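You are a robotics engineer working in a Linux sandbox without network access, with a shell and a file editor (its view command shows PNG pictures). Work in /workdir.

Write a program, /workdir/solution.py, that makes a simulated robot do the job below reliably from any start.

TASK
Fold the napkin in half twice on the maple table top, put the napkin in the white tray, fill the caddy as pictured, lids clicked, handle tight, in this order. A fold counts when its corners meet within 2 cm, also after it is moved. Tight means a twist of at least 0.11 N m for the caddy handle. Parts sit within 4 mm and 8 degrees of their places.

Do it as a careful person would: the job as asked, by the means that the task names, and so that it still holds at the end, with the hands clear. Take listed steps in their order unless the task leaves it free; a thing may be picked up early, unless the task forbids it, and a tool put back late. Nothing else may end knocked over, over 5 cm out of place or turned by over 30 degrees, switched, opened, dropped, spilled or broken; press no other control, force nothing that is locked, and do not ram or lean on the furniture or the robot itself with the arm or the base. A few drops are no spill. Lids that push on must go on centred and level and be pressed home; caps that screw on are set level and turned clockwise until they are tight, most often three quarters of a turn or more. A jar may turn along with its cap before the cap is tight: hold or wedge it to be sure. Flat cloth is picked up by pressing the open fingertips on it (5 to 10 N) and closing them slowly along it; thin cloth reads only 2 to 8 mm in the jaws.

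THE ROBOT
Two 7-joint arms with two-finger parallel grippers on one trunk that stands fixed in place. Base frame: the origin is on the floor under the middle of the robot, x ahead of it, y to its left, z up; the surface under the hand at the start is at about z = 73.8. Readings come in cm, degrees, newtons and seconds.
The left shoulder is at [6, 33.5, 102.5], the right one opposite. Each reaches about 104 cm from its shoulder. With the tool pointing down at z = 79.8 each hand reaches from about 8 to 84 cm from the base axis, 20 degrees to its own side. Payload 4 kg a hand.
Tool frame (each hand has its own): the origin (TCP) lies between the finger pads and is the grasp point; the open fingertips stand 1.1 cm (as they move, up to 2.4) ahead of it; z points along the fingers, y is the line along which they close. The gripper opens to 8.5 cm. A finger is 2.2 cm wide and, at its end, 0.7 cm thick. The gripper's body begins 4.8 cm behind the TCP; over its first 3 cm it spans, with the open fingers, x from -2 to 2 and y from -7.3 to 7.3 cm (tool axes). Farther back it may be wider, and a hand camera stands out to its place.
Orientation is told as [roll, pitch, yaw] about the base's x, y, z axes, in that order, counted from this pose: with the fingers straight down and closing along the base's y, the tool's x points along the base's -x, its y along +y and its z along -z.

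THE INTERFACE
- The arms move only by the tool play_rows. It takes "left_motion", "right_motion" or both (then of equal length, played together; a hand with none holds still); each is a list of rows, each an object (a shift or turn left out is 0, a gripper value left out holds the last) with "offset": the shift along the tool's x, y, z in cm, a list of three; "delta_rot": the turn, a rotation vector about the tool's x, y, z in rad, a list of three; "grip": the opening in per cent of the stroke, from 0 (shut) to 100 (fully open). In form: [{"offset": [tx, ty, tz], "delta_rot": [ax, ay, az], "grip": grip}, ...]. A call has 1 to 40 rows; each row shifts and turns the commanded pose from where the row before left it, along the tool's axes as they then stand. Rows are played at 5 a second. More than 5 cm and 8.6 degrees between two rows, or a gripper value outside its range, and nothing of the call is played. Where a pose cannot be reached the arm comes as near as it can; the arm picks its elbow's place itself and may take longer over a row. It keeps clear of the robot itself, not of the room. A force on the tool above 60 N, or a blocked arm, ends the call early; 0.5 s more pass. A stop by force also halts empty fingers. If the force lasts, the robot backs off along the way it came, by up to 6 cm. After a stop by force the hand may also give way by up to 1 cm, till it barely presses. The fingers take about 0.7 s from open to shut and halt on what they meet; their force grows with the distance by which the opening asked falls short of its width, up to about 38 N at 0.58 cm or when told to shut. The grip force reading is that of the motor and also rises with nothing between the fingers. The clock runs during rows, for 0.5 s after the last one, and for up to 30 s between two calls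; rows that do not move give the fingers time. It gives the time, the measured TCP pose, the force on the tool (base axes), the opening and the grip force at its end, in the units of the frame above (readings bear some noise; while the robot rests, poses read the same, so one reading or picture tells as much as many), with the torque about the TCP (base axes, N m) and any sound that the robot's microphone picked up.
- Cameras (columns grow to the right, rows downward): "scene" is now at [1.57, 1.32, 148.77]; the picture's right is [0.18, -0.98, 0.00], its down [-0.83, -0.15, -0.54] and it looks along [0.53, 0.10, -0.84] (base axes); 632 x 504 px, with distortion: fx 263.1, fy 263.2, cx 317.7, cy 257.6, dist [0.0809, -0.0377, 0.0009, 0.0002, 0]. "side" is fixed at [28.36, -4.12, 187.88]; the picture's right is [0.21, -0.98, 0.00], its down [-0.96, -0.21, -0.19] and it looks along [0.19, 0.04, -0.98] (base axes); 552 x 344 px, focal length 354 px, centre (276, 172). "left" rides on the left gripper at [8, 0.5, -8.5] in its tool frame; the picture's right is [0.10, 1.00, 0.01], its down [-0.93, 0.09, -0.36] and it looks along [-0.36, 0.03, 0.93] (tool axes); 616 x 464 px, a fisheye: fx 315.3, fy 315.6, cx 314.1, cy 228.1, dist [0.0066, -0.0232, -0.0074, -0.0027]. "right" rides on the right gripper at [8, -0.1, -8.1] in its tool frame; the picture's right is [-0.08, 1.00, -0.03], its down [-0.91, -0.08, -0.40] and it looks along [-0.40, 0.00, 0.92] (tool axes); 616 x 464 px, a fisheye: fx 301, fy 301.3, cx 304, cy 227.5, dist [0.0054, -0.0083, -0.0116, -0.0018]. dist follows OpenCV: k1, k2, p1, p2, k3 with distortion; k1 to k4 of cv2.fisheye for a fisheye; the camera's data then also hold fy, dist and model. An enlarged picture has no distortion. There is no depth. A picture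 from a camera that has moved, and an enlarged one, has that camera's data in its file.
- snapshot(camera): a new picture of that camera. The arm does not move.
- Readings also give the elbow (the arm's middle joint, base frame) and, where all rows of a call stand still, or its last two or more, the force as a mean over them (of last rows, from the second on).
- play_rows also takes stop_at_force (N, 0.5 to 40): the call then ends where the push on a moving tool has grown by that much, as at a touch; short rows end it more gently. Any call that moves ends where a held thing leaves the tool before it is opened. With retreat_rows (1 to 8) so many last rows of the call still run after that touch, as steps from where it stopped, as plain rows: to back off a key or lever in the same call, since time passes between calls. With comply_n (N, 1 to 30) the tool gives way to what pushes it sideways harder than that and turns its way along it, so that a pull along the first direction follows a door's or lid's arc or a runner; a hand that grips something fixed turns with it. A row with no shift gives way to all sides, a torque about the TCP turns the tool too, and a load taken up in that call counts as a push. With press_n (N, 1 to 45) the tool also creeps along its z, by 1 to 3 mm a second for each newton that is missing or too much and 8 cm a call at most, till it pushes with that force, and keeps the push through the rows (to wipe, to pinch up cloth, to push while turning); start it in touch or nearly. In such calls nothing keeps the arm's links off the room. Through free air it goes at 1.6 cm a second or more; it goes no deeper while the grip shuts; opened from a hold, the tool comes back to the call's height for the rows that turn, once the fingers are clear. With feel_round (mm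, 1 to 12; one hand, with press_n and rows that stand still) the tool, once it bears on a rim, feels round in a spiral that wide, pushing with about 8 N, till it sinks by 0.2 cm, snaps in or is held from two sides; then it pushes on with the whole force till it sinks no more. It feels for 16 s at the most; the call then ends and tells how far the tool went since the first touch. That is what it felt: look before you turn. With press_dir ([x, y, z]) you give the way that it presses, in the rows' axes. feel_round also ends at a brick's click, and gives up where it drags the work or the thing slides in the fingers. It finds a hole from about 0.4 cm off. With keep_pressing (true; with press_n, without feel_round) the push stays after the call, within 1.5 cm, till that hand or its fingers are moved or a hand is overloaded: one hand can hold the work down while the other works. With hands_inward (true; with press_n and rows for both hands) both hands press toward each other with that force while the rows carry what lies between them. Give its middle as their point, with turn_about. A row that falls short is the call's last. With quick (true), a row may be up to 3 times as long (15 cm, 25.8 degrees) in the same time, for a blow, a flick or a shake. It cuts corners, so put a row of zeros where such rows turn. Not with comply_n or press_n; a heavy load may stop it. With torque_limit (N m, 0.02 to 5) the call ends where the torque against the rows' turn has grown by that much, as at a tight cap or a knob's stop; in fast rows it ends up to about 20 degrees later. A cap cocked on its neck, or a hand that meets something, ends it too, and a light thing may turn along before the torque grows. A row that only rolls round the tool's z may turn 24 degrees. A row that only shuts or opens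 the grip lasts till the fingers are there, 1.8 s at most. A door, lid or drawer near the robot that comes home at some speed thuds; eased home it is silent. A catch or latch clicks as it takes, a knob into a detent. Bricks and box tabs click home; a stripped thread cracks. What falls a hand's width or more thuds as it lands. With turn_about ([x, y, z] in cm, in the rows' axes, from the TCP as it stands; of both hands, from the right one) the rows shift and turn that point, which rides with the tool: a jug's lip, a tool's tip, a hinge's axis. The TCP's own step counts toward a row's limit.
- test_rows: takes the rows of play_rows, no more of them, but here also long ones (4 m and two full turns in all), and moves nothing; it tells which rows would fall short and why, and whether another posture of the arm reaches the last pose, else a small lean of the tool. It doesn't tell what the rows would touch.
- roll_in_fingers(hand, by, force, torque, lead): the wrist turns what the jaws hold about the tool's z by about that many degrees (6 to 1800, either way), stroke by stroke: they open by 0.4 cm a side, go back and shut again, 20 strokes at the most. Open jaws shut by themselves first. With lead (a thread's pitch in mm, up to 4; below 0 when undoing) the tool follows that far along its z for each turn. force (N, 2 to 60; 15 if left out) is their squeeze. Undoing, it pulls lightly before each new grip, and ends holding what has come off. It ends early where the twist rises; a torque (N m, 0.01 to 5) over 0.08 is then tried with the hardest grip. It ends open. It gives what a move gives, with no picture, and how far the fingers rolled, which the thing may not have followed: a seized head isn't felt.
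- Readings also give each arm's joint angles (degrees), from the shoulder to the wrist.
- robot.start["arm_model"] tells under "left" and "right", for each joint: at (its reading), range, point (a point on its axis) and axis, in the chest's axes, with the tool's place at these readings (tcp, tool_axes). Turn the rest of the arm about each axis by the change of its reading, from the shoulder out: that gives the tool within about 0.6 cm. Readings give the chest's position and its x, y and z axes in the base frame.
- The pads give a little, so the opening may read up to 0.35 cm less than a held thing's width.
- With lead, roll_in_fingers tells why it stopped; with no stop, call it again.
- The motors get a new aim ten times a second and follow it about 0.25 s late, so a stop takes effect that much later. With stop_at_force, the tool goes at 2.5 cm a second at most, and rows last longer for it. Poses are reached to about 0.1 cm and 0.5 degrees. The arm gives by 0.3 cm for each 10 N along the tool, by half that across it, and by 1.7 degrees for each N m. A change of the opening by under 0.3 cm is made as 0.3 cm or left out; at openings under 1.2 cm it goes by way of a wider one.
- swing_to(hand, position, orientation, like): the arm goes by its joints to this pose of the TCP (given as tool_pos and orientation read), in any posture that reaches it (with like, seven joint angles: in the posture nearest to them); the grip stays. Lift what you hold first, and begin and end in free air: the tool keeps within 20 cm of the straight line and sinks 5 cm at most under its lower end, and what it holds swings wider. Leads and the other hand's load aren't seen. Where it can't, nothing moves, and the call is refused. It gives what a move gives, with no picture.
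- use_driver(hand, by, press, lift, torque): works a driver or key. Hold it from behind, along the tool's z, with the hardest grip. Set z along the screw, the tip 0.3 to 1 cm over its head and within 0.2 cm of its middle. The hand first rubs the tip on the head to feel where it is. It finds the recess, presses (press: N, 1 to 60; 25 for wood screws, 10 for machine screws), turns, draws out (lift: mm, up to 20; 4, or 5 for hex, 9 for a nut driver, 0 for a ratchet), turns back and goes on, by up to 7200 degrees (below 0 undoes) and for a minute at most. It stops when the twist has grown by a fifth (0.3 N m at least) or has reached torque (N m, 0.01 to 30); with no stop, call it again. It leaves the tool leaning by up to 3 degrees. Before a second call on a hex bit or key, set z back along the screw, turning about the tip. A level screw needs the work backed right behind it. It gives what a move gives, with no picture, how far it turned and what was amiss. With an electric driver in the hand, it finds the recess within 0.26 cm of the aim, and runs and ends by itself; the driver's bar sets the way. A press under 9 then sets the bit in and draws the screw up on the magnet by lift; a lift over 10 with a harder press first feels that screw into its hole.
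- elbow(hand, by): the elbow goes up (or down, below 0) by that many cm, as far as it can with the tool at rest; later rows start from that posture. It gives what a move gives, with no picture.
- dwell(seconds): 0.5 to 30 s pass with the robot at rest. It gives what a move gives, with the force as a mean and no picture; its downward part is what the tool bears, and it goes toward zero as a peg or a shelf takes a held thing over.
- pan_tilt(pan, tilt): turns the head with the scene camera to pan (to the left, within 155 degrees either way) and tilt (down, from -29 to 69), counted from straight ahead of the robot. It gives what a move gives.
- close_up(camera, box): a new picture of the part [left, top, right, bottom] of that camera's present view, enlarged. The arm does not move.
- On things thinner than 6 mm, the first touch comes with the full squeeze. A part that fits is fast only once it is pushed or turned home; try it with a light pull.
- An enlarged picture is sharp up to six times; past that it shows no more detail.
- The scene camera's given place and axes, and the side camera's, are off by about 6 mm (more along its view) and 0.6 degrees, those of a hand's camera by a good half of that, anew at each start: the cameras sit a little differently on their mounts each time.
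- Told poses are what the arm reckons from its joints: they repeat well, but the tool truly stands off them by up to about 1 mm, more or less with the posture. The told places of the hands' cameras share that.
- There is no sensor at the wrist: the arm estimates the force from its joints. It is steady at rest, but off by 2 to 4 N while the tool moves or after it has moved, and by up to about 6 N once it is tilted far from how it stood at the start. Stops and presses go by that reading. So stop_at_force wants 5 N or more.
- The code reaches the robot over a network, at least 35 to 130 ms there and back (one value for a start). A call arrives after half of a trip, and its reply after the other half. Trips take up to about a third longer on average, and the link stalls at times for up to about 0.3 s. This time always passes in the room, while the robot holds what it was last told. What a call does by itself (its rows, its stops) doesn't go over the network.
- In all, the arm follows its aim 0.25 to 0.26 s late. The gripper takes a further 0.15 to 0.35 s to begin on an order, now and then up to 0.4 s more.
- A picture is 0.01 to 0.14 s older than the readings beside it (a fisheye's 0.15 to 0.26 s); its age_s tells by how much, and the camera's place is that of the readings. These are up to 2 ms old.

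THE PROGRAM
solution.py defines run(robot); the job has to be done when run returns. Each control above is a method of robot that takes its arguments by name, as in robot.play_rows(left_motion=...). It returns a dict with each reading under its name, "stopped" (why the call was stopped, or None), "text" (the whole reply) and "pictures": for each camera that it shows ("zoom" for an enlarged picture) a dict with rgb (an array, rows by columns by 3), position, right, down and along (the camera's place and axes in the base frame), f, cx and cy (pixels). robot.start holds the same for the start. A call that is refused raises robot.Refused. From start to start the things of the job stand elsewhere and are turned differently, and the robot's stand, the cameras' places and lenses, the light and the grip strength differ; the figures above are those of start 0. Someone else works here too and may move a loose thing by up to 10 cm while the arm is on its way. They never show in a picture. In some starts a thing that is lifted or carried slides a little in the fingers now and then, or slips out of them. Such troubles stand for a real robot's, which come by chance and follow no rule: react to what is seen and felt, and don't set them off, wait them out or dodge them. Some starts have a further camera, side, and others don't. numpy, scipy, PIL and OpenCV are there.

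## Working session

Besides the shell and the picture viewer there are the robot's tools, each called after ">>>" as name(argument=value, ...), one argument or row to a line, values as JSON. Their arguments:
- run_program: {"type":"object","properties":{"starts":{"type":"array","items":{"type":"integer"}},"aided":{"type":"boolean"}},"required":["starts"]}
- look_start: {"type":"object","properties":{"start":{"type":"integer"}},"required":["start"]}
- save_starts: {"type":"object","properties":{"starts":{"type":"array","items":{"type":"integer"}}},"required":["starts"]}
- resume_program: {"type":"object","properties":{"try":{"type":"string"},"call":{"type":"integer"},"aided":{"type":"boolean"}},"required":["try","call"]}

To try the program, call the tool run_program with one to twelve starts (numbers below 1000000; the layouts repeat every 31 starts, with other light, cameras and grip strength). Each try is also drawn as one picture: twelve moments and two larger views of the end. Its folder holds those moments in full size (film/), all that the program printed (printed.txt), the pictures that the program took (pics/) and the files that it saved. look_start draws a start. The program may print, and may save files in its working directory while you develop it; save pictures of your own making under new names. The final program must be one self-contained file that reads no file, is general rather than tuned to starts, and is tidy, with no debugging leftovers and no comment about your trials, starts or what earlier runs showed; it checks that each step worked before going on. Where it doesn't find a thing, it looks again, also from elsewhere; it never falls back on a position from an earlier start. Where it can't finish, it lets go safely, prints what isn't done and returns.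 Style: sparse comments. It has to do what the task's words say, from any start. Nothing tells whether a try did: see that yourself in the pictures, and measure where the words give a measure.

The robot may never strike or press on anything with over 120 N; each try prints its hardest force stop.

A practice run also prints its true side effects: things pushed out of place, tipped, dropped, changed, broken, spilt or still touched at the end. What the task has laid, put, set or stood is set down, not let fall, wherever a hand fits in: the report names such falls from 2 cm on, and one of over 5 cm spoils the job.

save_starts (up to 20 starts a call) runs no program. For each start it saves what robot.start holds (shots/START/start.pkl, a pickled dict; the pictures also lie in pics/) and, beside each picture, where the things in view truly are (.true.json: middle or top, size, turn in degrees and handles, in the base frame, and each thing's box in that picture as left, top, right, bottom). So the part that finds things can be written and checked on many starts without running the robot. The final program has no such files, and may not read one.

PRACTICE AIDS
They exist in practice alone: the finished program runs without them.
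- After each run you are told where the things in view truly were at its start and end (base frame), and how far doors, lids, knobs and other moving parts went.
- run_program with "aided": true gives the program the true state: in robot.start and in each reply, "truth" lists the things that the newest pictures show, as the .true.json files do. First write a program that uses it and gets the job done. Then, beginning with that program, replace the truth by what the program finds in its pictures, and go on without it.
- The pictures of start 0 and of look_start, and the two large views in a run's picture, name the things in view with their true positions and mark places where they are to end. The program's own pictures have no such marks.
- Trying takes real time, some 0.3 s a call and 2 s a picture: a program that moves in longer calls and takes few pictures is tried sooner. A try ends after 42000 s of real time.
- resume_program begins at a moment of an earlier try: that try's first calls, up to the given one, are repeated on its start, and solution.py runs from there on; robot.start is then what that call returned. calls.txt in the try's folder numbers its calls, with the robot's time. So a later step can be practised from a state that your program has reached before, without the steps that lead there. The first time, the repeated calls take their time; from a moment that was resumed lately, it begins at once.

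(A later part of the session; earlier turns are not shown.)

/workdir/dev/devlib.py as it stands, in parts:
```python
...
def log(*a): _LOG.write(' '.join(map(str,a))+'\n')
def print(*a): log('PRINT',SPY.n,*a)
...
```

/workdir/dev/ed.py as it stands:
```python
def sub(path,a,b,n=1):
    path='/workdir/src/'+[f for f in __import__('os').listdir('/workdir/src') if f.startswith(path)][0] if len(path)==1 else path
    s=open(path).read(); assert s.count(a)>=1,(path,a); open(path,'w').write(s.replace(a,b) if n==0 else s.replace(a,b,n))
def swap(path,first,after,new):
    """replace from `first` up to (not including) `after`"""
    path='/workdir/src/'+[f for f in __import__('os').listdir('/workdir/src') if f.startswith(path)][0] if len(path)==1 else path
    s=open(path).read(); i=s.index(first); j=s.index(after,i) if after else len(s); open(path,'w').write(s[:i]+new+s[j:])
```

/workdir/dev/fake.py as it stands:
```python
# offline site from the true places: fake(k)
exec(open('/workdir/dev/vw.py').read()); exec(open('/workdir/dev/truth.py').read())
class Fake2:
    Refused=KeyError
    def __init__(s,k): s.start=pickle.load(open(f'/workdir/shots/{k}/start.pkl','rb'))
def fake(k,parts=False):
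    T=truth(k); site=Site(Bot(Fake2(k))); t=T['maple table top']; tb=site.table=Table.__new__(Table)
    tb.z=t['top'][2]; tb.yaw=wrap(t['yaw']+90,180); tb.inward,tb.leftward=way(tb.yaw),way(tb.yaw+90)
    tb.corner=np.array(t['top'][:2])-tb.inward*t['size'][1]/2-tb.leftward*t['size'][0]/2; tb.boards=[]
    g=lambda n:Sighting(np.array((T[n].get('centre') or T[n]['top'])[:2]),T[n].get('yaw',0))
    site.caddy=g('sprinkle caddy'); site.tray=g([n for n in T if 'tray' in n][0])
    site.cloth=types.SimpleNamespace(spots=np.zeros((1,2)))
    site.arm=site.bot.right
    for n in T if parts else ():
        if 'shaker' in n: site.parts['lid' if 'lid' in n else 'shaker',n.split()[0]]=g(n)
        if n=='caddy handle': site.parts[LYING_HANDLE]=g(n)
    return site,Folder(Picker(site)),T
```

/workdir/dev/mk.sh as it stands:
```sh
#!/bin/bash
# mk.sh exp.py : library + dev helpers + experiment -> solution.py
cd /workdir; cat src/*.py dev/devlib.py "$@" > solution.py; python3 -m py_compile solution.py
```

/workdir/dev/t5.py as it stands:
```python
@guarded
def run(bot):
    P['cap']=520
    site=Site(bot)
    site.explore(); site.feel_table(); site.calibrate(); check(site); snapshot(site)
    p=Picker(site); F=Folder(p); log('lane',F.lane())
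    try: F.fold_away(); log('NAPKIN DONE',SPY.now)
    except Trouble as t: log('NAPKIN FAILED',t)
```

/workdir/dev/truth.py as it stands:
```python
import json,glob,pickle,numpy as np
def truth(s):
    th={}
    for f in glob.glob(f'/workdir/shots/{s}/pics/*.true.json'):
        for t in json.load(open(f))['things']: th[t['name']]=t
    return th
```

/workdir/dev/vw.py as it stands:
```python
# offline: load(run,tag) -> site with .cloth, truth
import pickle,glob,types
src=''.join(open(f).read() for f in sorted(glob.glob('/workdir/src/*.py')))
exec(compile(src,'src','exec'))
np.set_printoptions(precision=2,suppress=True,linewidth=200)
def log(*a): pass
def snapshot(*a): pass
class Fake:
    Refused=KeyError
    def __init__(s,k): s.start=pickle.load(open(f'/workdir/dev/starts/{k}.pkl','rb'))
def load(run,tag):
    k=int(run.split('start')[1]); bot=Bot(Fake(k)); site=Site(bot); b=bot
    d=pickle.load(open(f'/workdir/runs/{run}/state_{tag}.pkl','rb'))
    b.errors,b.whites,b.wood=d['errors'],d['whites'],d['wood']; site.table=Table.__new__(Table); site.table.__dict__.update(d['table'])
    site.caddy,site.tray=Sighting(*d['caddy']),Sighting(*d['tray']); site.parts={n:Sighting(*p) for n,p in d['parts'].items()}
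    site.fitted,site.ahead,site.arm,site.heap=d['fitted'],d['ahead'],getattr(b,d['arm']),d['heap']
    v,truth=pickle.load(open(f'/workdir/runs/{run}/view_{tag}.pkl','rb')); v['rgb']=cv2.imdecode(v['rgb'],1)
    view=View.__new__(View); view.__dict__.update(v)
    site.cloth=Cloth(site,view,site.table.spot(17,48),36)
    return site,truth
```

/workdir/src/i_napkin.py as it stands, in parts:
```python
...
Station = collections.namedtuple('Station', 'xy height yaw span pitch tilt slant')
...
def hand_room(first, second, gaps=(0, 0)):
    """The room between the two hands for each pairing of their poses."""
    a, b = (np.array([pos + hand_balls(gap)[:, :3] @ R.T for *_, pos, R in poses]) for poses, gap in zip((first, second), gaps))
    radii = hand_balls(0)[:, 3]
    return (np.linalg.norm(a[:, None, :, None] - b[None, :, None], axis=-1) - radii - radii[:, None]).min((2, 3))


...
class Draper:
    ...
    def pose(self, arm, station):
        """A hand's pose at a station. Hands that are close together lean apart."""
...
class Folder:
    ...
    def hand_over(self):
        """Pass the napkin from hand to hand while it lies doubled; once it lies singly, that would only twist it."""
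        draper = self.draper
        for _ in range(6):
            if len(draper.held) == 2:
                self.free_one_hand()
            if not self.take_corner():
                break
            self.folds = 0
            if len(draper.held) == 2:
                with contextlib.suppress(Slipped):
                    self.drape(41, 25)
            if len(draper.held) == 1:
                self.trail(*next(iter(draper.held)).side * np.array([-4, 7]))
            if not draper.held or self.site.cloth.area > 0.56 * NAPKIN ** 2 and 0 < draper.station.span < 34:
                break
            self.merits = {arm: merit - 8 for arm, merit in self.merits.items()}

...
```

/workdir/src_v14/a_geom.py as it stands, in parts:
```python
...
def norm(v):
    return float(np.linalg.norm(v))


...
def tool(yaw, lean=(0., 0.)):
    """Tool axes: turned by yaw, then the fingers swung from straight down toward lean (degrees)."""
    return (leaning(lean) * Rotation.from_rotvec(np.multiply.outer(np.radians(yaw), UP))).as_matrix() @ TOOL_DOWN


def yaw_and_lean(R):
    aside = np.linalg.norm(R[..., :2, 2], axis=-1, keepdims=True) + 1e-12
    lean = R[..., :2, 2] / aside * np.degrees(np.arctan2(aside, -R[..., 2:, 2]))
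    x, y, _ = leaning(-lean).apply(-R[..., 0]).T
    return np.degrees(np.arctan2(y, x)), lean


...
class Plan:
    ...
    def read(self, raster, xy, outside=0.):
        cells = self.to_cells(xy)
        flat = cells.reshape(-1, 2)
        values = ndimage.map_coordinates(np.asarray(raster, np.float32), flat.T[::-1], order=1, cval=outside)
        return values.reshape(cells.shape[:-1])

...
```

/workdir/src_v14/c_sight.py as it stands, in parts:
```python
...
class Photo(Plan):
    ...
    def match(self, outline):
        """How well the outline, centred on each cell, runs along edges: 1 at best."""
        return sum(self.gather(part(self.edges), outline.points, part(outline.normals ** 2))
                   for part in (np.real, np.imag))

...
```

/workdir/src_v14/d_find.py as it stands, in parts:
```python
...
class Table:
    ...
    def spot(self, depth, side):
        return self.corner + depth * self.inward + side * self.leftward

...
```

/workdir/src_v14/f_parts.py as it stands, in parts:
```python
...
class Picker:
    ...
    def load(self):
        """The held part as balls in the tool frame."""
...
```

View /workdir/pics/m.png

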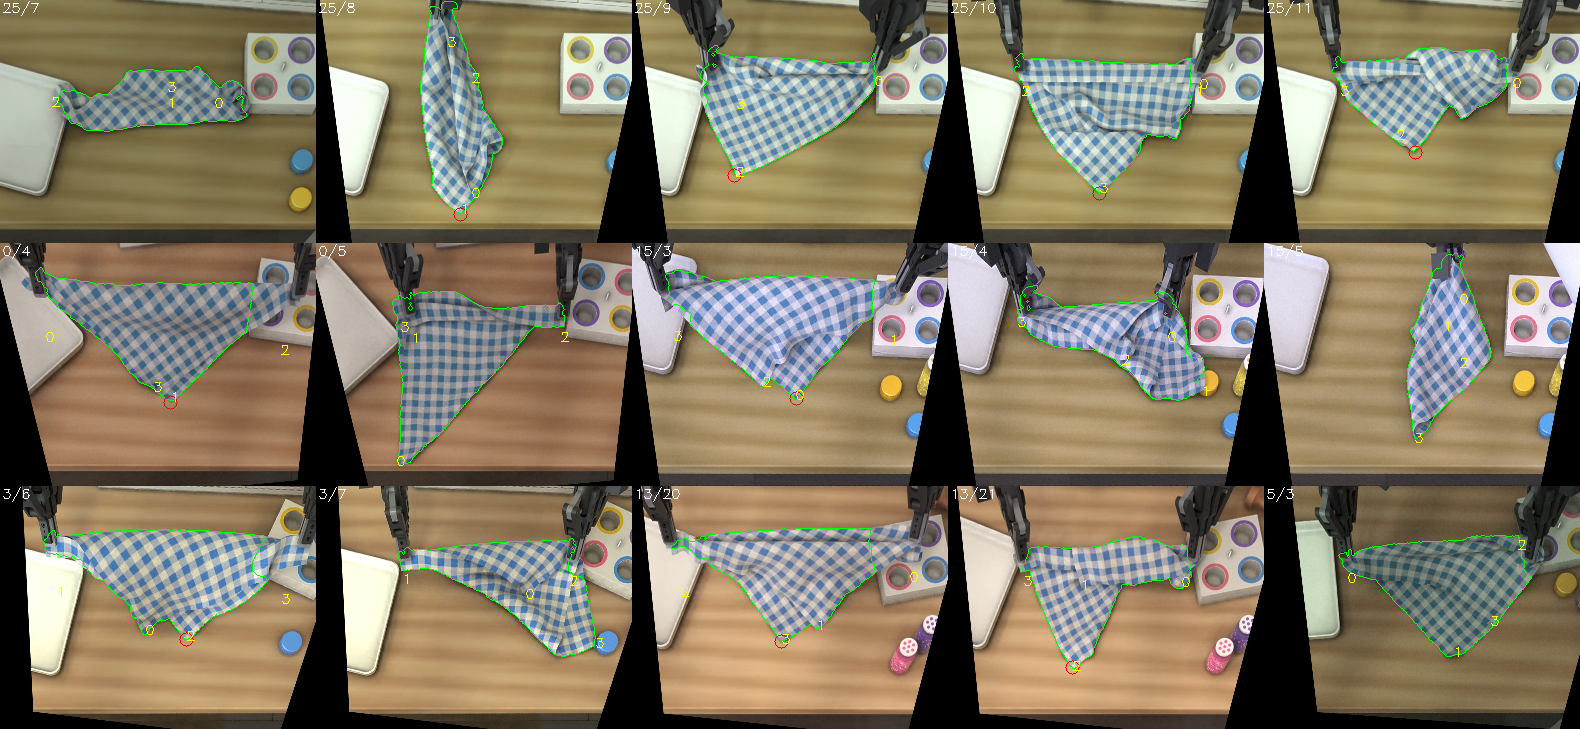

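```bash
cd /workdir && cat > dev/apex.py <<'P'
# outcome of the pinch that follows a diagonal drape
import re,glob,sys,pickle,numpy as np
for f in sorted(glob.glob('runs/*/log.txt')):
    if int(f[5:8])<int(sys.argv[1]): continue
    L=[l.strip() for l in open(f) if re.match('stretched|NAP |take |pinched|hands|slipped',l)]; out=[]
    for i,l in enumerate(L[:-5]):
        if l.startswith('stretched') and float(l.split()[3])>37 and L[i+1].startswith('NAP') and L[i+2].startswith('take') and L[i+4].startswith('stretched') and L[i+5].startswith('NAP'):
            tag=L[i+1].split()[1]
            try: c=np.array(pickle.load(open(f[:-7]+f'view_{tag}.pkl','rb'))[1]['own_corners']); d=np.sort(np.linalg.norm(c[:,None]-c,axis=2).ravel())[4]
            except Exception: d=-1
            out.append('%s:apart %.0f %s g%s str %s open %s'%(tag,d,'P' if 'proper' in L[i+2] else 'x',L[i+3].split()[-1][:-2],L[i+4].split()[3],L[i+5].split()[4]))
    for o in out: print(f[5:-8].replace('_start','/'),o)
P
python3 dev/apex.py 110 | sort -k3 -n | awk '{printf "%s %s %s %s %s | ", $3,$4,$5,$7,$9}'
```

```text
1 P g0.35 25.5 0.29 | 2 P g0.2 31.2 0.81 | 2 x g0.31 31.2 0.78 | 3 P g0.72 27.9 0.33 | 3 P g0.59 30.2 0.83 | 3 x g0.66 16.1 0.37 | 3 P g0.21 31.0 0.82 | 3 P g0.68 31.7 0.83 | 4 P g0.65 30.6 0.81 | 4 x g0.44 30.5 0.75 | 4 x g0.53 28.6 0.54 | 4 P g0.2 30.2 0.82 | 4 x g0.68 31.0 0.3 | 4 P g0.57 31.3 0.83 | 4 x g0.82 28.6 0.57 | 4 P g0.6 31.1 0.82 | 4 P g0.49 28.3 0.41 | 4 P g0.2 31.2 0.85 | 5 P g0.4 30.3 0.78 | 5 P g0.2 30.2 0.8 | 5 P g0.2 30.4 0.8 | 5 P g0.67 30.3 0.82 | 5 x g1.01 31.8 0.22 | 5 P g0.66 27.9 0.55 | 5 P g0.19 30.7 0.8 | 5 P g0.67 30.7 0.79 | 5 P g0.2 31.2 0.83 | 5 P g0.63 31.0 0.76 | 5 P g0.68 29.7 0.81 | 5 P g0.53 31.1 0.81 | 6 P g0.68 30.7 0.82 | 6 P g0.48 30.2 0.84 | 6 P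 g0.65 31.4 0.69 | 6 P g0.55 31.1 0.85 | 6 x g0.23 30.4 0.77 | 6 P g0.65 31.1 0.81 | 7 P g0.2 30.5 0.79 | 7 x g0.55 25.4 0.33 | 7 P g0.59 30.1 0.79 | 7 x g0.56 24.6 0.73 | 7 P g0.73 31.1 0.26 | 7 P g0.48 31.5 0.82 | 7 P g0.52 30.9 0.3 | 7 P g1.05 26.6 0.3 | 7 x g0.48 32.1 0.7 | 8 P g0.36 29.5 0.8 | 8 P g0.2 30.4 0.8 | 8 P g0.33 26.6 0.23 | 8 P g0.64 30.4 0.32 | 8 P g0.19 30.6 0.82 | 9 P g0.64 28.6 0.47 | 9 x g0.77 21.6 0.49 | 10 P g0.65 30.6 0.78 | 10 P g0.71 30.4 0.85 | 11 P g0.56 29.9 0.8 | 11 P g0.23 28.9 0.79 | 12 P g0.75 30.8 0.84 | 12 P g0.53 32.1 0.67 | 12 P g0.65 30.0 0.78 | 12 P g0.39 31.6 0.77 | 13 P g0.2 26.5 0.61 | 17 P g0.71 30.2 0.81 | 18 x g0.21 30.3 0.74 | 19 P g0.68 28.5 0.74 | 
```

```bash
cd /workdir && python3 - <<'P'
exec(open('dev/ed.py').read())
sub('i',"{arm: merit - 8 for","{arm: merit - 20 for")
P
sed -i "s/P\['cap'\]=520/P['cap']=650/" dev/t5.py; dev/mk.sh dev/t5.py; cat > /tmp/q.py <<'P'
exec(open('/workdir/dev/fake.py').read()); import time
site,F,T=fake(17); d=F.draper; b=site.bot; tb=site.table
d.held={b.left:tool(90),b.right:tool(90)}; d.leans={b.left:np.array([10,-45.])}
for span,sl in ((14,1),(20,.5),(24,0),(31,0)):
    st=Station(tb.spot(10,45),20,tb.yaw,span,0,0,sl); t=time.time()
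    ps=[d.pose(a,st) for a in b.arms]; print(span,[yaw_and_lean(p[1])[1].round() for p in ps],hand_room([ps[0]],[ps[1]]).round(1),round(time.time()-t,2))
P
python3 /tmp/q.py
```

```text
14 [array([ 10., -45.]), array([ 0., 25.])] [[12.4]] 0.07
20 [array([  5., -22.]), array([ 0., 15.])] [[11.6]] 0.07
24 [array([ 0., -5.]), array([-0.,  5.])] [[8.8]] 0.07
31 [array([0., 0.]), array([0., 0.])] [[13.4]] 0.06
```

>>> run_program(
  starts=[0,1,3,5,6,13,15,17,18,22,25,30],
  aided=true,
)

```text
start 0: the program ran to its end; ended at 695 s after 313 calls; force stops 0; side effects: none; picture: runs/139_start0/film.png
truly, at the start (base frame, cm): napkin middle [58.8, 9.7, 75.5], its own corners [[51.7, 19.1, 73.9], [52.2, 12.8, 74.0], [70.7, -1.1, 73.8], [52.4, 11.7, 75.3]], 29% lying open; maple table top top [65.0, 47.8, 73.8], turned -85.0 degrees; tray top [54.9, 37.4, 74.2], turned -43.0 degrees; sprinkle caddy middle [66.1, -14.7, 75.6], turned 87.0 degrees; pink sprinkle shaker middle [48.4, -32.0, 76.8], turned -78.0 degrees; blue sprinkle shaker middle [49.6, 0.3, 76.8], turned 144.0 degrees; yellow sprinkle shaker middle [64.6, -24.9, 76.8], turned 72.0 degrees; purple sprinkle shaker middle [41.8, -23.1, 76.8], turned -140.0 degrees; pink shaker lid middle [55.4, -6.7, 74.5], turned -41.0 degrees; blue shaker lid middle [52.1, -25.4, 74.5], turned -132.0 degrees; yellow shaker lid middle [50.4, -17.3, 74.5], turned -33.0 degrees; purple shaker lid middle [74.0, -31.8, 74.5], turned -22.0 degrees; caddy handle middle [42.2, -31.2, 75.2], turned -63.0 degrees; white tray middle [54.9, 37.4, 74.8], turned -43.0 degrees
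truly, at the end (base frame, cm): napkin middle [45.2, -0.1, 74.1], its own corners [[38.4, -8.5, 74.0], [38.1, -8.6, 73.8], [38.6, -8.1, 74.1], [38.7, -8.8, 74.1]], 25% lying open; maple table top top [65.0, 47.8, 73.8], turned -85.0 degrees; tray top [54.9, 37.4, 74.2], turned -43.0 degrees; sprinkle caddy middle [66.1, -14.7, 75.6], turned 87.0 degrees; pink sprinkle shaker middle [48.4, -32.0, 76.8], turned -78.0 degrees; blue sprinkle shaker middle [58.6, -29.9, 76.8], turned 119.0 degrees; yellow sprinkle shaker middle [64.6, -24.9, 76.8], turned 72.0 degrees; purple sprinkle shaker middle [41.8, -23.1, 76.8], turned -140.0 degrees; pink shaker lid middle [67.6, -30.0, 74.5], turned -106.0 degrees; blue shaker lid middle [52.1, -25.4, 74.5], turned -132.0 degrees; yellow shaker lid middle [73.3, -25.6, 74.5], turned -108.0 degrees; purple shaker lid middle [74.0, -31.8, 74.5], turned -22.0 degrees; caddy handle middle [42.2, -31.2, 75.2], turned -63.0 degrees; white pack middle [39.8, 54.5, 74.8], turned -83.0 degrees; pink pack middle [41.4, 66.6, 74.8], turned -83.0 degrees; blue pack middle [50.0, 59.4, 74.8], turned -77.0 degrees
truly, parts that move: pink pretzel box left front ear turns from 90 (shut) to 0 (open) degrees: -0 at the start, -0 to -0 on the way, -0 at the end

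start 1: the program ran to its end; ended at 554 s after 266 calls; force stops 0; side effects: none; picture: runs/139_start1/film.png
truly, at the start (base frame, cm): napkin middle [63.9, -0.4, 76.2], its own corners [[58.6, 10.7, 75.4], [60.0, 0.9, 74.1], [73.7, -12.7, 74.1], [60.1, 2.1, 78.6]], 24% lying open; maple table top top [70.2, 36.9, 74.1], turned -86.0 degrees; tray top [52.3, 21.0, 74.5], turned -86.0 degrees; sprinkle caddy middle [68.5, -27.4, 75.9], turned -76.0 degrees; pink sprinkle shaker middle [52.5, -36.3, 77.1], turned -155.0 degrees; blue sprinkle shaker middle [65.2, -43.6, 77.1], turned 96.0 degrees; yellow sprinkle shaker middle [68.3, -38.2, 77.1], turned 20.0 degrees; purple sprinkle shaker middle [46.1, -35.5, 77.1], turned -93.0 degrees; pink shaker lid middle [56.2, -18.3, 74.8], turned -105.0 degrees; blue shaker lid middle [56.6, -32.8, 74.8], turned -85.0 degrees; yellow shaker lid middle [56.5, -9.4, 74.8], turned 60.0 degrees; purple shaker lid middle [43.2, -9.7, 74.8], turned 173.0 degrees; caddy handle middle [76.4, -39.6, 75.5], turned 22.0 degrees; white tray middle [52.3, 21.0, 75.1], turned -86.0 degrees
truly, at the end (base frame, cm): napkin middle [52.5, 21.1, 74.8], its own corners [[59.6, 29.4, 74.5], [59.5, 29.2, 74.7], [60.5, 28.5, 74.7], [59.5, 29.2, 74.6]], 26% lying open; maple table top top [70.2, 36.9, 74.1], turned -86.0 degrees; tray top [52.5, 21.5, 74.5], turned -86.0 degrees; sprinkle caddy middle [68.5, -27.4, 75.9], turned -76.0 degrees; pink sprinkle shaker middle [52.5, -36.3, 77.1], turned -155.0 degrees; blue sprinkle shaker middle [65.2, -43.6, 77.1], turned 96.0 degrees; yellow sprinkle shaker middle [68.3, -38.2, 77.1], turned 20.0 degrees; purple sprinkle shaker middle [46.1, -35.5, 77.1],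 turned -93.0 degrees; pink shaker lid middle [53.1, -42.0, 74.8], turned -171.0 degrees; blue shaker lid middle [56.6, -32.8, 74.8], turned -85.0 degrees; yellow shaker lid middle [47.1, -42.4, 74.8], turned 94.0 degrees; purple shaker lid middle [58.9, -40.6, 74.8], turned 137.0 degrees; caddy handle middle [76.4, -39.6, 75.5], turned 22.0 degrees; white pack middle [41.5, 45.3, 75.1], turned -61.0 degrees; pink pack middle [47.1, 56.3, 75.1], turned -84.0 degrees; pink pretzel box left front ear middle [43.6, 70.1, 74.2], turned to -0.0 degrees (shut 90.0, open 0.0)
truly, parts that move: pink pretzel box left front ear turns from 90 (shut) to 0 (open) degrees: -0 at the start, -0 to -0 on the way, -0 at the end

start 3: the program ran to its end; ended at 556 s after 277 calls; force stops 0; side effects: none; picture: runs/139_start3/film.png
truly, at the start (base frame, cm): napkin middle [58.1, 0.8, 75.1], its own corners [[53.9, 13.7, 74.1], [52.5, 1.8, 73.2], [67.8, -8.3, 73.2], [54.8, 3.0, 77.9]], 24% lying open; maple table top top [60.5, 39.5, 73.1], turned -84.0 degrees; tray top [45.6, 26.8, 73.5], turned -98.0 degrees; sprinkle caddy middle [62.2, -24.9, 74.9], turned -109.0 degrees; pink sprinkle shaker middle [52.4, -41.8, 76.1], turned 84.0 degrees; blue sprinkle shaker middle [38.2, -26.3, 76.1], turned -55.0 degrees; yellow sprinkle shaker middle [57.4, -40.4, 76.1], turned 12.0 degrees; purple sprinkle shaker middle [42.0, -17.4, 76.1], turned 0.0 degrees; pink shaker lid middle [48.3, -31.7, 73.8], turned 136.0 degrees; blue shaker lid middle [45.0, -25.3, 73.8], turned 21.0 degrees; yellow shaker lid middle [43.3, -40.2, 73.8], turned -39.0 degrees; purple shaker lid middle [48.6, -19.1, 73.8], turned -50.0 degrees; caddy handle middle [69.2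, -36.0, 74.5], turned 47.0 degrees; white tray middle [45.6, 26.8, 74.1], turned -98.0 degrees; caddy leaflet middle [81.6, -6.2, 86.4], turned -86.0 degrees; blue pack middle [51.2, 44.2, 74.2], turned -21.0 degrees
truly, at the end (base frame, cm): napkin middle [46.5, 27.1, 73.9], its own corners [[54.8, 33.6, 73.6], [55.5, 33.0, 73.8], [56.0, 32.1, 73.7], [54.8, 33.5, 73.8]], 26% lying open; maple table top top [60.5, 39.5, 73.1], turned -84.0 degrees; tray top [45.6, 27.2, 73.5], turned -98.0 degrees; sprinkle caddy middle [62.2, -24.9, 74.9], turned -109.0 degrees; pink sprinkle shaker middle [52.4, -41.8, 76.1], turned 84.0 degrees; blue sprinkle shaker middle [61.2, -35.6, 76.1], turned -39.0 degrees; yellow sprinkle shaker middle [57.4, -40.4, 76.1], turned 12.0 degrees; purple sprinkle shaker middle [55.0, -34.3, 76.1], turned 36.0 degrees; pink shaker lid middle [48.3, -31.7, 73.8], turned 136.0 degrees; blue shaker lid middle [45.0, -25.3, 73.8], turned 21.0 degrees; yellow shaker lid middle [43.3, -40.2, 73.8], turned -39.0 degrees; purple shaker lid middle [48.5, -38.1, 73.8], turned -84.0 degrees; caddy handle middle [69.2, -36.0, 74.5], turned 47.0 degrees; white pack middle [32.5, 51.8, 74.2], turned -96.0 degrees; pink pack middle [36.6, 57.9, 74.2], turned -82.0 degrees; brown pack middle [49.0, 59.3, 74.2], turned -86.0 degrees

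start 5: the program ran to its end; ended at 660 s after 276 calls; force stops 0; side effects: none; picture: runs/139_start5/film.png
truly, at the start (base frame, cm): napkin middle [50.8, 9.5, 75.6], its own corners [[43.2, 17.7, 73.5], [47.5, 11.5, 73.6], [54.5, 6.5, 75.1], [47.1, 11.2, 73.5]], 20% lying open; maple table top top [56.5, 44.9, 73.4], turned -83.0 degrees; tray top [46.1, 32.6, 73.8], turned -79.0 degrees; sprinkle caddy middle [62.0, -17.8, 75.2], turned 108.0 degrees; pink sprinkle shaker middle [40.9, -37.2, 76.4], turned 108.0 degrees; blue sprinkle shaker middle [42.9, -29.1, 76.4], turned 47.0 degrees; yellow sprinkle shaker middle [40.1, 1.2, 76.4], turned -121.0 degrees; purple sprinkle shaker middle [50.1, -25.2, 76.4], turned 17.0 degrees; pink shaker lid middle [41.7, -5.7, 74.1], turned 75.0 degrees; blue shaker lid middle [39.0, -14.5, 74.1], turned 113.0 degrees; yellow shaker lid middle [48.1, -18.6, 74.1], turned -139.0 degrees; purple shaker lid middle [32.9, -15.1, 74.1], turned 52.0 degrees; caddy handle middle [66.2, -31.6, 74.8], turned -30.0 degrees; white tray middle [46.1, 32.6, 74.4], turned -79.0 degrees; caddy leaflet middle [82.1, -10.6, 86.7], turned -92.0 degrees
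truly, at the end (base frame, cm): napkin middle [44.5, 2.9, 73.6], its own corners [[31.2, -15.1, 73.5], [56.9, -10.8, 73.7], [53.7, 20.0, 76.6], [27.5, 17.0, 73.6]], 87% lying open; maple table top top [56.5, 44.9, 73.4], turned -83.0 degrees; tray top [46.1, 32.6, 73.8], turned -79.0 degrees; sprinkle caddy middle [62.0, -17.8, 75.2], turned 108.0 degrees; pink sprinkle shaker middle [40.9, -37.2, 76.4], turned 108.0 degrees; blue sprinkle shaker middle [42.9, -29.1, 76.4], turned 47.0 degrees; yellow sprinkle shaker middle [51.9, -32.8, 76.4], turned -134.0 degrees; purple sprinkle shaker middle [50.1, -25.2, 76.4], turned 17.0 degrees; pink shaker lid middle [58.1, -33.2, 74.1], turned 41.0 degrees; blue shaker lid middle [46.1, -34.6, 74.1], turned 69.0 degrees; yellow shaker lid middle [52.5, -20.7, 74.1], turned -173.0 degrees; purple shaker lid middle [68.3, -26.9, 74.1], turned 68.0 degrees; caddy handle middle [66.2, -31.6, 74.8], turned -30.0 degrees; white pack middle [27.0, 53.1, 74.5], turned -126.0 degrees; pink pack middle [32.4, 63.2, 74.5], turned -81.0 degrees; brown pack middle [44.8, 64.7, 74.5], turned -85.0 degrees

start 6: the program ran to its end; ended at 478 s after 235 calls; force stops 0; side effects: none; picture: runs/139_start6/film.png
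truly, at the start (base frame, cm): napkin middle [58.9, 5.9, 75.9], its own corners [[52.3, 17.0, 74.8], [53.7, 6.8, 73.4], [70.4, -3.4, 73.4], [56.5, 7.3, 77.1]], 22% lying open; maple table top top [73.5, 42.6, 73.3], turned -90.0 degrees; tray top [66.1, 30.3, 73.7], turned -80.0 degrees; sprinkle caddy middle [72.4, -17.9, 75.1], turned -84.0 degrees; pink sprinkle shaker middle [50.9, -23.3, 76.3], turned 61.0 degrees; blue sprinkle shaker middle [53.5, -30.8, 76.3], turned 17.0 degrees; yellow sprinkle shaker middle [79.4, -28.9, 76.3], turned 6.0 degrees; purple sprinkle shaker middle [69.3, -34.1, 76.3], turned -74.0 degrees; pink shaker lid middle [59.1, -16.4, 74.0], turned -172.0 degrees; blue shaker lid middle [44.0, -18.3, 74.0], turned -54.0 degrees; yellow shaker lid middle [55.7, -25.9, 74.0], turned 19.0 degrees; purple shaker lid middle [46.3, -33.0, 74.0], turned 26.0 degrees; caddy handle middle [52.4, -5.2, 74.7], turned -102.0 degrees; white tray middle [66.1, 30.3, 74.3], turned -80.0 degrees
truly, at the end (base frame, cm): napkin middle [67.0, 30.4, 74.1], its own corners [[73.4, 39.0, 73.8], [73.6, 38.9, 74.2], [73.4, 39.4, 73.9], [73.4, 38.8, 73.9]], 26% lying open; maple table top top [73.5, 42.6, 73.3], turned -90.0 degrees; tray top [66.5, 30.4, 73.7], turned -79.0 degrees; sprinkle caddy middle [72.4, -17.9, 75.1], turned -84.0 degrees; pink sprinkle shaker middle [50.9, -23.3, 76.3], turned 61.0 degrees; blue sprinkle shaker middle [53.5, -30.8, 76.3], turned 17.0 degrees; yellow sprinkle shaker middle [79.4, -28.9, 76.3], turned 6.0 degrees; purple sprinkle shaker middle [69.3, -34.1, 76.3], turned -74.0 degrees; pink shaker lid middle [62.0, -33.9, 74.0], turned 178.0 degrees; blue shaker lid middle [44.0, -18.3, 74.0], turned -54.0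 degrees; yellow shaker lid middle [55.7, -25.9, 74.0], turned 19.0 degrees; purple shaker lid middle [46.3, -33.0, 74.0], turned 26.0 degrees; caddy handle middle [62.2, -24.7, 74.7], turned 30.0 degrees; white pack middle [45.7, 54.7, 74.4], turned -105.0 degrees; pink pack middle [51.6, 63.5, 74.4], turned -88.0 degrees; pink pretzel box left front ear middle [49.0, 77.5, 73.4], turned to -0.0 degrees (shut 90.0, open 0.0)
truly, parts that move: pink pretzel box left front ear turns from 90 (shut) to 0 (open) degrees: -0 at the start, -0 to -0 on the way, -0 at the end

start 13: the program ran to its end; ended at 554 s after 259 calls; force stops 0; side effects: none; picture: runs/139_start13/film.png
truly, at the start (base frame, cm): napkin middle [63.8, -14.0, 75.9], its own corners [[58.7, -1.3, 75.5], [57.7, -9.7, 73.6], [72.3, -22.2, 73.6], [61.8, -13.2, 80.7]], 20% lying open; maple table top top [74.1, 27.7, 73.5], turned -96.0 degrees; tray top [62.7, 20.3, 73.9], turned -118.0 degrees; sprinkle caddy middle [60.3, -31.7, 75.3], turned -85.0 degrees; pink sprinkle shaker middle [41.5, -27.6, 76.5], turned -138.0 degrees; blue sprinkle shaker middle [62.2, -46.5, 76.5], turned 162.0 degrees; yellow sprinkle shaker middle [43.6, -46.0, 76.5], turned 92.0 degrees; purple sprinkle shaker middle [45.1, -32.2, 76.5], turned -55.0 degrees; pink shaker lid middle [34.1, -49.8, 74.2], turned 121.0 degrees; blue shaker lid middle [38.1, -37.0, 74.2], turned -93.0 degrees; yellow shaker lid middle [54.1, -50.8, 74.2], turned -32.0 degrees; purple shaker lid middle [56.9, -43.7, 74.2], turned -7.0 degrees; caddy handle middle [69.2, -40.5, 74.9], turned 52.0 degrees
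truly, at the end (base frame, cm): napkin middle [63.5, 20.4, 74.3], its own corners [[73.3, 23.0, 74.4], [74.1, 22.3, 74.0], [73.9, 22.6, 74.0], [74.0, 23.2, 74.3]], 26% lying open; maple table top top [74.1, 27.7, 73.5], turned -96.0 degrees; tray top [63.7, 20.1, 73.9], turned -116.0 degrees; sprinkle caddy middle [60.3, -31.7, 75.3], turned -85.0 degrees; pink sprinkle shaker middle [41.5, -27.6, 76.5], turned -138.0 degrees; blue sprinkle shaker middle [62.2, -46.5, 76.5], turned 162.0 degrees; yellow sprinkle shaker middle [43.6, -46.0, 76.5], turned 92.0 degrees; purple sprinkle shaker middle [45.1, -32.2, 76.5], turned -55.0 degrees; pink shaker lid middle [34.1, -49.8, 74.2], turned 121.0 degrees; blue shaker lid middle [38.1, -37.0, 74.2], turned -93.0 degrees; yellow shaker lid middle [54.1, -50.8, 74.2], turned -32.0 degrees; purple shaker lid middle [56.9, -43.7, 74.2], turned -7.0 degrees; caddy handle middle [69.2, -40.5, 74.9], turned 52.0 degrees; pink pack middle [54.7, 50.9, 74.6], turned -94.0 degrees; white pack middle [53.8, 42.2, 74.6], turned -99.0 degrees; pink pretzel box left front ear middle [53.7, 65.1, 73.6], turned to -0.0 degrees (shut 90.0, open 0.0)
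truly, parts that move: pink pretzel box left front ear turns from 90 (shut) to 0 (open) degrees: -0 at the start, -0 to -0 on the way, -0 at the end

start 15: the program ran to its end; ended at 659 s after 277 calls; force stops 0; side effects: none; picture: runs/139_start15/film.png
truly, at the start (base frame, cm): napkin middle [68.8, 1.8, 76.1], its own corners [[61.7, 13.1, 75.3], [64.6, 4.6, 74.2], [72.8, -1.6, 76.3], [64.2, 6.8, 75.0]], 22% lying open; maple table top top [79.4, 41.4, 74.1], turned -87.0 degrees; tray top [74.5, 33.8, 74.5], turned -102.0 degrees; sprinkle caddy middle [74.8, -18.7, 75.9], turned -90.0 degrees; pink sprinkle shaker middle [80.6, -32.5, 77.1], turned -101.0 degrees; blue sprinkle shaker middle [58.5, -39.1, 77.1], turned -103.0 degrees; yellow sprinkle shaker middle [62.6, -22.9, 77.1], turned 73.0 degrees; purple sprinkle shaker middle [57.2, -31.8, 77.1], turned 86.0 degrees; pink shaker lid middle [52.8, -28.8, 74.8], turned -87.0 degrees; blue shaker lid middle [51.5, -6.8, 74.8], turned 156.0 degrees; yellow shaker lid middle [61.8, -16.0, 74.8], turned -13.0 degrees; purple shaker lid middle [76.2, -36.3, 74.8], turned 28.0 degrees; caddy handle middle [69.6, -34.9, 75.5], turned 85.0 degrees
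truly, at the end (base frame, cm): napkin middle [66.6, 6.7, 74.4], its own corners [[75.8, -8.4, 75.4], [78.5, 13.4, 75.3], [52.6, 10.6, 74.2], [50.8, -6.7, 74.2]], 67% lying open; maple table top top [79.4, 41.4, 74.1], turned -87.0 degrees; tray top [74.5, 33.8, 74.5], turned -102.0 degrees; sprinkle caddy middle [74.8, -18.7, 75.9], turned -90.0 degrees; pink sprinkle shaker middle [80.6, -32.5, 77.1], turned -101.0 degrees; blue sprinkle shaker middle [58.5, -39.1, 77.1], turned -103.0 degrees; yellow sprinkle shaker middle [62.6, -22.9, 77.1], turned 73.0 degrees; purple sprinkle shaker middle [57.2, -31.8, 77.1], turned 86.0 degrees; pink shaker lid middle [52.8, -28.8, 74.8], turned -87.0 degrees; blue shaker lid middle [55.0, -21.4, 74.8], turned 138.0 degrees; yellow shaker lid middle [61.8, -16.0, 74.8], turned -13.0 degrees; purple shaker lid middle [76.2, -36.3, 74.8], turned 28.0 degrees; caddy handle middle [69.6, -34.9, 75.5], turned 85.0 degrees; pink pack middle [56.6, 61.2, 75.2], turned -85.0 degrees; white pack middle [59.1, 47.5, 75.2], turned -138.0 degrees; pink pretzel box left front ear middle [53.4, 75.1, 74.2], turned to -0.0 degrees (shut 90.0, open 0.0)
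truly, parts that move: pink pretzel box left front ear turns from 90 (shut) to 0 (open) degrees: -0 at the start, -0 to -0 on the way, -0 at the end

start 17: the program ran to its end; ended at 569 s after 271 calls; force stops 0; side effects: none; picture: runs/139_start17/film.png
truly, at the start (base frame, cm): napkin middle [57.1, 2.0, 76.0], its own corners [[47.2, 8.8, 75.3], [51.8, 3.3, 74.3], [69.9, -3.5, 74.9], [53.5, 3.7, 75.6]], 24% lying open; maple table top top [67.6, 37.4, 74.3], turned -90.0 degrees; tray top [53.9, 24.6, 74.7], turned -81.0 degrees; sprinkle caddy middle [62.5, -21.9, 76.1], turned 179.0 degrees; pink sprinkle shaker middle [43.7, -6.3, 77.3], turned -77.0 degrees; blue sprinkle shaker middle [50.3, -26.5, 77.3], turned -151.0 degrees; yellow sprinkle shaker middle [36.4, -38.7, 77.3], turned -73.0 degrees; purple sprinkle shaker middle [47.3, -12.1, 77.3], turned -29.0 degrees; pink shaker lid middle [44.8, -36.2, 75.0], turned -97.0 degrees; blue shaker lid middle [55.1, -37.4, 75.0], turned -106.0 degrees; yellow shaker lid middle [61.0, -34.9, 75.0], turned -29.0 degrees; purple shaker lid middle [43.2, -25.1, 75.0], turned -111.0 degrees; caddy handle middle [70.9, -40.4, 75.7], turned 50.0 degrees; white tray middle [53.9, 24.6, 75.3], turned -81.0 degrees
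truly, at the end (base frame, cm): napkin middle [54.8, 24.8, 75.0], its own corners [[60.3, 33.7, 74.8], [61.1, 33.9, 74.7], [60.6, 33.7, 74.9], [59.8, 34.1, 74.7]], 26% lying open; maple table top top [67.6, 37.4, 74.3], turned -90.0 degrees; tray top [53.9, 24.6, 74.7], turned -81.0 degrees; sprinkle caddy middle [62.6, -21.9, 76.1], turned 179.0 degrees; pink sprinkle shaker middle [50.7, -32.9, 77.3], turned -107.0 degrees; blue sprinkle shaker middle [50.3, -26.5, 77.3], turned -151.0 degrees; yellow sprinkle shaker middle [49.6, -39.9, 77.3], turned -74.0 degrees; purple sprinkle shaker middle [63.7, -40.0, 77.3], turned -59.0 degrees; pink shaker lid middle [44.8, -36.2, 75.0], turned -97.0 degrees; blue shaker lid middle [55.1, -37.4, 75.0], turned -106.0 degrees; yellow shaker lid middle [61.0, -34.9, 75.0], turned -29.0 degrees; purple shaker lid middle [67.6, -34.1, 75.0], turned -162.0 degrees; caddy handle middle [70.9, -40.4, 75.7], turned 50.0 degrees; white pack middle [43.9, 49.2, 75.3], turned -53.0 degrees; pink pack middle [46.0, 58.4, 75.3], turned -88.0 degrees; pink pretzel box left front ear middle [43.5, 72.4, 74.4], turned to -0.0 degrees (shut 90.0, open 0.0)
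truly, parts that move: pink pretzel box left front ear turns from 90 (shut) to 0 (open) degrees: -0 at the start, -0 to -0 on the way, -0 at the end

start 18: the program ran to its end; ended at 698 s after 344 calls; force stops 0; side effects: none; picture: runs/139_start18/film.png
truly, at the start (base frame, cm): napkin middle [69.7, 5.4, 75.3], its own corners [[58.7, 11.1, 73.1], [64.6, 7.0, 73.1], [82.7, 4.0, 73.1], [65.9, 6.9, 79.8]], 20% lying open; maple table top top [76.7, 42.1, 73.0], turned -86.0 degrees; tray top [73.1, 31.5, 73.4], turned -75.0 degrees; sprinkle caddy middle [72.9, -18.5, 74.8], turned -173.0 degrees; pink sprinkle shaker middle [77.6, -38.3, 76.0], turned 46.0 degrees; blue sprinkle shaker middle [55.4, -32.6, 76.0], turned 86.0 degrees; yellow sprinkle shaker middle [84.3, -34.8, 76.0], turned 81.0 degrees; purple sprinkle shaker middle [69.7, -34.8, 76.0], turned 177.0 degrees; pink shaker lid middle [59.4, -10.1, 73.7], turned 171.0 degrees; blue shaker lid middle [51.7, -16.4, 73.7], turned 78.0 degrees; yellow shaker lid middle [61.8, -23.5, 73.7], turned 65.0 degrees; purple shaker lid middle [50.1, -25.7, 73.7], turned 20.0 degrees; caddy handle middle [57.2, -20.8, 74.4], turned -149.0 degrees; white tray middle [73.1, 31.5, 74.0], turned -75.0 degrees
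truly, at the end (base frame, cm): napkin middle [63.1, 3.2, 73.2], its own corners [[48.5, -14.2, 73.1], [46.7, 17.8, 73.7], [72.1, 20.1, 74.0], [74.4, -11.3, 75.0]], 89% lying open; maple table top top [76.7, 42.1, 73.0], turned -86.0 degrees; tray top [73.1, 31.5, 73.4], turned -75.0 degrees; sprinkle caddy middle [72.9, -18.5, 74.8], turned -173.0 degrees; pink sprinkle shaker middle [77.6, -38.3, 76.0], turned 46.0 degrees; blue sprinkle shaker middle [55.4, -32.6, 76.0], turned 86.0 degrees; yellow sprinkle shaker middle [84.3, -34.8, 76.0], turned 81.0 degrees; purple sprinkle shaker middle [69.7, -34.9, 76.0], turned 177.0 degrees; pink shaker lid middle [62.9, -31.5, 73.7], turned -1.0 degrees; blue shaker lid middle [73.7, -29.8, 73.7], turned 163.0 degrees; yellow shaker lid middle [61.8, -23.5, 73.7], turned 65.0 degrees; purple shaker lid middle [50.1, -25.7, 73.7], turned 20.0 degrees; caddy handle middle [57.2, -20.8, 74.4], turned -149.0 degrees; white pack middle [48.7, 50.1, 74.1], turned -99.0 degrees; pink pack middle [53.6, 61.6, 74.1], turned -84.0 degrees; pink pretzel box left front ear middle [50.2, 75.4, 73.1], turned to -0.0 degrees (shut 90.0, open 0.0)
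truly, parts that move: pink pretzel box left front ear turns from 90 (shut) to 0 (open) degrees: -0 at the start, -0 to -0 on the way, -0 at the end

start 22: the program ran to its end; ended at 672 s after 259 calls; force stops 0; side effects: none; picture: runs/139_start22/film.png
truly, at the start (base frame, cm): napkin middle [53.5, 55.5, 76.2], its own corners [[40.2, 59.1, 75.5], [48.0, 52.6, 74.1], [63.6, 58.4, 74.1], [53.5, 52.3, 79.5]], 19% lying open; maple table top top [30.8, 85.3, 74.0], turned -43.0 degrees; tray top [33.9, 77.5, 74.4], turned -31.0 degrees; sprinkle caddy middle [75.0, 35.0, 75.8], turned 18.0 degrees; pink sprinkle shaker middle [61.9, 29.0, 77.0], turned 169.0 degrees; blue sprinkle shaker middle [63.4, 13.0, 77.0], turned 124.0 degrees; yellow sprinkle shaker middle [66.4, 19.2, 77.0], turned -73.0 degrees; purple sprinkle shaker middle [79.8, 21.7, 77.0], turned 9.0 degrees; pink shaker lid middle [58.0, 21.4, 74.7], turned -133.0 degrees; blue shaker lid middle [89.2, 31.9, 74.7], turned 30.0 degrees; yellow shaker lid middle [53.6, 40.4, 74.7], turned 14.0 degrees; purple shaker lid middle [44.7, 37.8, 74.7], turned -176.0 degrees; caddy handle middle [74.0, 13.7, 75.4], turned -34.0 degrees; white tray middle [33.9, 77.5, 75.0], turned -31.0 degrees; caddy leaflet middle [80.7, 64.5, 87.3], turned -50.0 degrees
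truly, at the end (base frame, cm): napkin middle [46.7, 52.6, 74.4], its own corners [[64.9, 43.3, 74.9], [41.0, 59.8, 74.9], [25.6, 43.8, 74.8], [44.8, 62.5, 75.2]], 42% lying open; maple table top top [30.8, 85.3, 74.0], turned -43.0 degrees; tray top [33.9, 77.5, 74.4], turned -31.0 degrees; sprinkle caddy middle [75.0, 35.0, 75.8], turned 18.0 degrees; pink sprinkle shaker middle [61.9, 29.0, 77.0], turned 169.0 degrees; blue sprinkle shaker middle [63.4, 13.0, 77.0], turned 124.0 degrees; yellow sprinkle shaker middle [66.4, 19.2, 77.0], turned -73.0 degrees; purple sprinkle shaker middle [79.8, 21.7, 77.0], turned 9.0 degrees; pink shaker lid middle [58.0, 21.4, 74.7], turned -133.0 degrees; blue shaker lid middle [89.2, 31.9, 74.7], turned 30.0 degrees; yellow shaker lid middle [67.4, 25.1, 74.7], turned -70.0 degrees; purple shaker lid middle [72.3, 22.0, 74.7], turned -119.0 degrees; caddy handle middle [74.0, 13.7, 75.4], turned -34.0 degrees; white pack middle [2.9, 75.9, 75.0], turned -94.0 degrees; pink pack middle [0.6, 83.8, 75.0], turned -41.0 degrees; blue pack middle [18.4, 88.6, 75.0], turned -72.0 degrees

start 25: the program ran to its end; ended at 664 s after 312 calls; force stops 0; side effects: none; picture: runs/139_start25/film.png
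truly, at the start (base frame, cm): napkin middle [69.4, 0.8, 76.4], its own corners [[61.2, 11.2, 76.5], [64.7, 2.5, 74.4], [81.5, -6.9, 74.4], [66.6, 1.4, 74.6]], 24% lying open; maple table top top [74.7, 38.1, 74.3], turned -88.0 degrees; tray top [57.7, 28.6, 74.7], turned -103.0 degrees; sprinkle caddy middle [69.8, -22.6, 76.1], turned -88.0 degrees; pink sprinkle shaker middle [58.1, -33.7, 77.3], turned 103.0 degrees; blue sprinkle shaker middle [74.8, -35.1, 77.3], turned -36.0 degrees; yellow sprinkle shaker middle [56.5, -19.1, 77.3], turned 103.0 degrees; purple sprinkle shaker middle [63.5, -42.0, 77.3], turned -84.0 degrees; pink shaker lid middle [54.5, -39.3, 75.0], turned 60.0 degrees; blue shaker lid middle [49.3, -6.8, 75.0], turned 97.0 degrees; yellow shaker lid middle [46.8, -27.5, 75.0], turned 123.0 degrees; purple shaker lid middle [46.4, -13.9, 75.0], turned 161.0 degrees; caddy handle middle [88.5, -41.1, 75.7], turned -16.0 degrees; white tray middle [57.7, 28.6, 75.3], turned -103.0 degrees; white pack middle [56.5, 47.1, 75.3], turned -110.0 degrees
truly, at the end (base frame, cm): napkin middle [49.9, -4.9, 74.5], its own corners [[39.1, 9.0, 73.5], [44.7, -21.6, 74.4], [45.3, -21.6, 74.5], [39.1, 8.6, 74.2]], 51% lying open; maple table top top [74.7, 38.1, 74.3], turned -88.0 degrees; tray top [57.7, 28.6, 74.7], turned -103.0 degrees; sprinkle caddy middle [69.8, -22.6, 76.1], turned -88.0 degrees; pink sprinkle shaker middle [58.1, -33.7, 77.3], turned 103.0 degrees; blue sprinkle shaker middle [74.8, -35.1, 77.3], turned -36.0 degrees; yellow sprinkle shaker middle [50.1, -33.8, 77.3], turned 95.0 degrees; purple sprinkle shaker middle [63.5, -42.0, 77.3], turned -84.0 degrees; pink shaker lid middle [54.5, -39.3, 75.0], turned 60.0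 degrees; blue shaker lid middle [54.9, -27.5, 75.0], turned 139.0 degrees; yellow shaker lid middle [46.8, -27.5, 75.0], turned 123.0 degrees; purple shaker lid middle [67.1, -35.0, 75.0], turned 163.0 degrees; caddy handle middle [88.5, -41.1, 75.7], turned -16.0 degrees; pink pack middle [52.1, 58.1, 75.3], turned -86.0 degrees; white pack middle [56.5, 47.1, 75.3], turned -110.0 degrees; pink pretzel box left front ear middle [49.0, 71.9, 74.4], turned to -0.0 degrees (shut 90.0, open 0.0)
truly, parts that move: pink pretzel box left front ear turns from 90 (shut) to 0 (open) degrees: -0 at the start, -0 to -0 on the way, -0 at the end

start 30: the program ran to its end; ended at 734 s after 325 calls; force stops 0; side effects: none; picture: runs/139_start30/film.png
truly, at the start (base frame, cm): napkin middle [50.8, 47.1, 75.7], its own corners [[40.6, 48.2, 73.6], [46.3, 45.5, 73.6], [64.8, 47.0, 73.6], [46.3, 44.9, 73.6]], 24% lying open; maple table top top [32.9, 80.8, 73.5], turned -47.0 degrees; tray top [34.7, 68.3, 73.9], turned -26.0 degrees; sprinkle caddy middle [72.6, 34.2, 75.3], turned -56.0 degrees; pink sprinkle shaker middle [59.9, 29.0, 76.5], turned 37.0 degrees; blue sprinkle shaker middle [61.3, 22.6, 76.5], turned -154.0 degrees; yellow sprinkle shaker middle [54.8, 12.1, 76.5], turned 54.0 degrees; purple sprinkle shaker middle [40.5, 35.0, 76.5], turned 31.0 degrees; pink shaker lid middle [66.0, 5.3, 74.2], turned -77.0 degrees; blue shaker lid middle [42.0, 27.7, 74.2], turned 92.0 degrees; yellow shaker lid middle [55.9, 20.0, 74.2], turned -132.0 degrees; purple shaker lid middle [63.5, 13.8, 74.2], turned 139.0 degrees; caddy handle middle [80.2, 24.0, 74.9], turned -154.0 degrees; white tray middle [34.7, 68.3, 74.5], turned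 -26.0 degrees
truly, at the end (base frame, cm): napkin middle [49.3, 42.2, 73.8], its own corners [[50.2, 20.2, 73.9], [31.0, 38.5, 73.6], [49.1, 55.3, 74.3], [66.0, 37.6, 76.1]], 76% lying open; maple table top top [32.9, 80.8, 73.5], turned -47.0 degrees; tray top [34.7, 68.3, 73.9], turned -26.0 degrees; sprinkle caddy middle [72.6, 34.2, 75.3], turned -56.0 degrees; pink sprinkle shaker middle [66.2, 18.6, 76.5], turned 71.0 degrees; blue sprinkle shaker middle [61.3, 22.6, 76.5], turned -154.0 degrees; yellow sprinkle shaker middle [70.9, 12.1, 76.5], turned 58.0 degrees; purple sprinkle shaker middle [71.0, 19.1, 76.5], turned -6.0 degrees; pink shaker lid middle [66.0, 5.3, 74.2], turned -77.0 degrees; blue shaker lid middle [60.9, 8.2, 74.2], turned 115.0 degrees; yellow shaker lid middle [55.9, 20.0, 74.2], turned -132.0 degrees; purple shaker lid middle [63.5, 13.8, 74.2], turned 139.0 degrees; caddy handle middle [80.2, 24.0, 74.9], turned -154.0 degrees; white pack middle [5.8, 74.0, 74.6], turned -62.0 degrees; pink pack middle [2.7, 81.0, 74.6], turned -45.0 degrees; blue pack middle [21.3, 82.2, 74.6], turned 0.0 degrees
```

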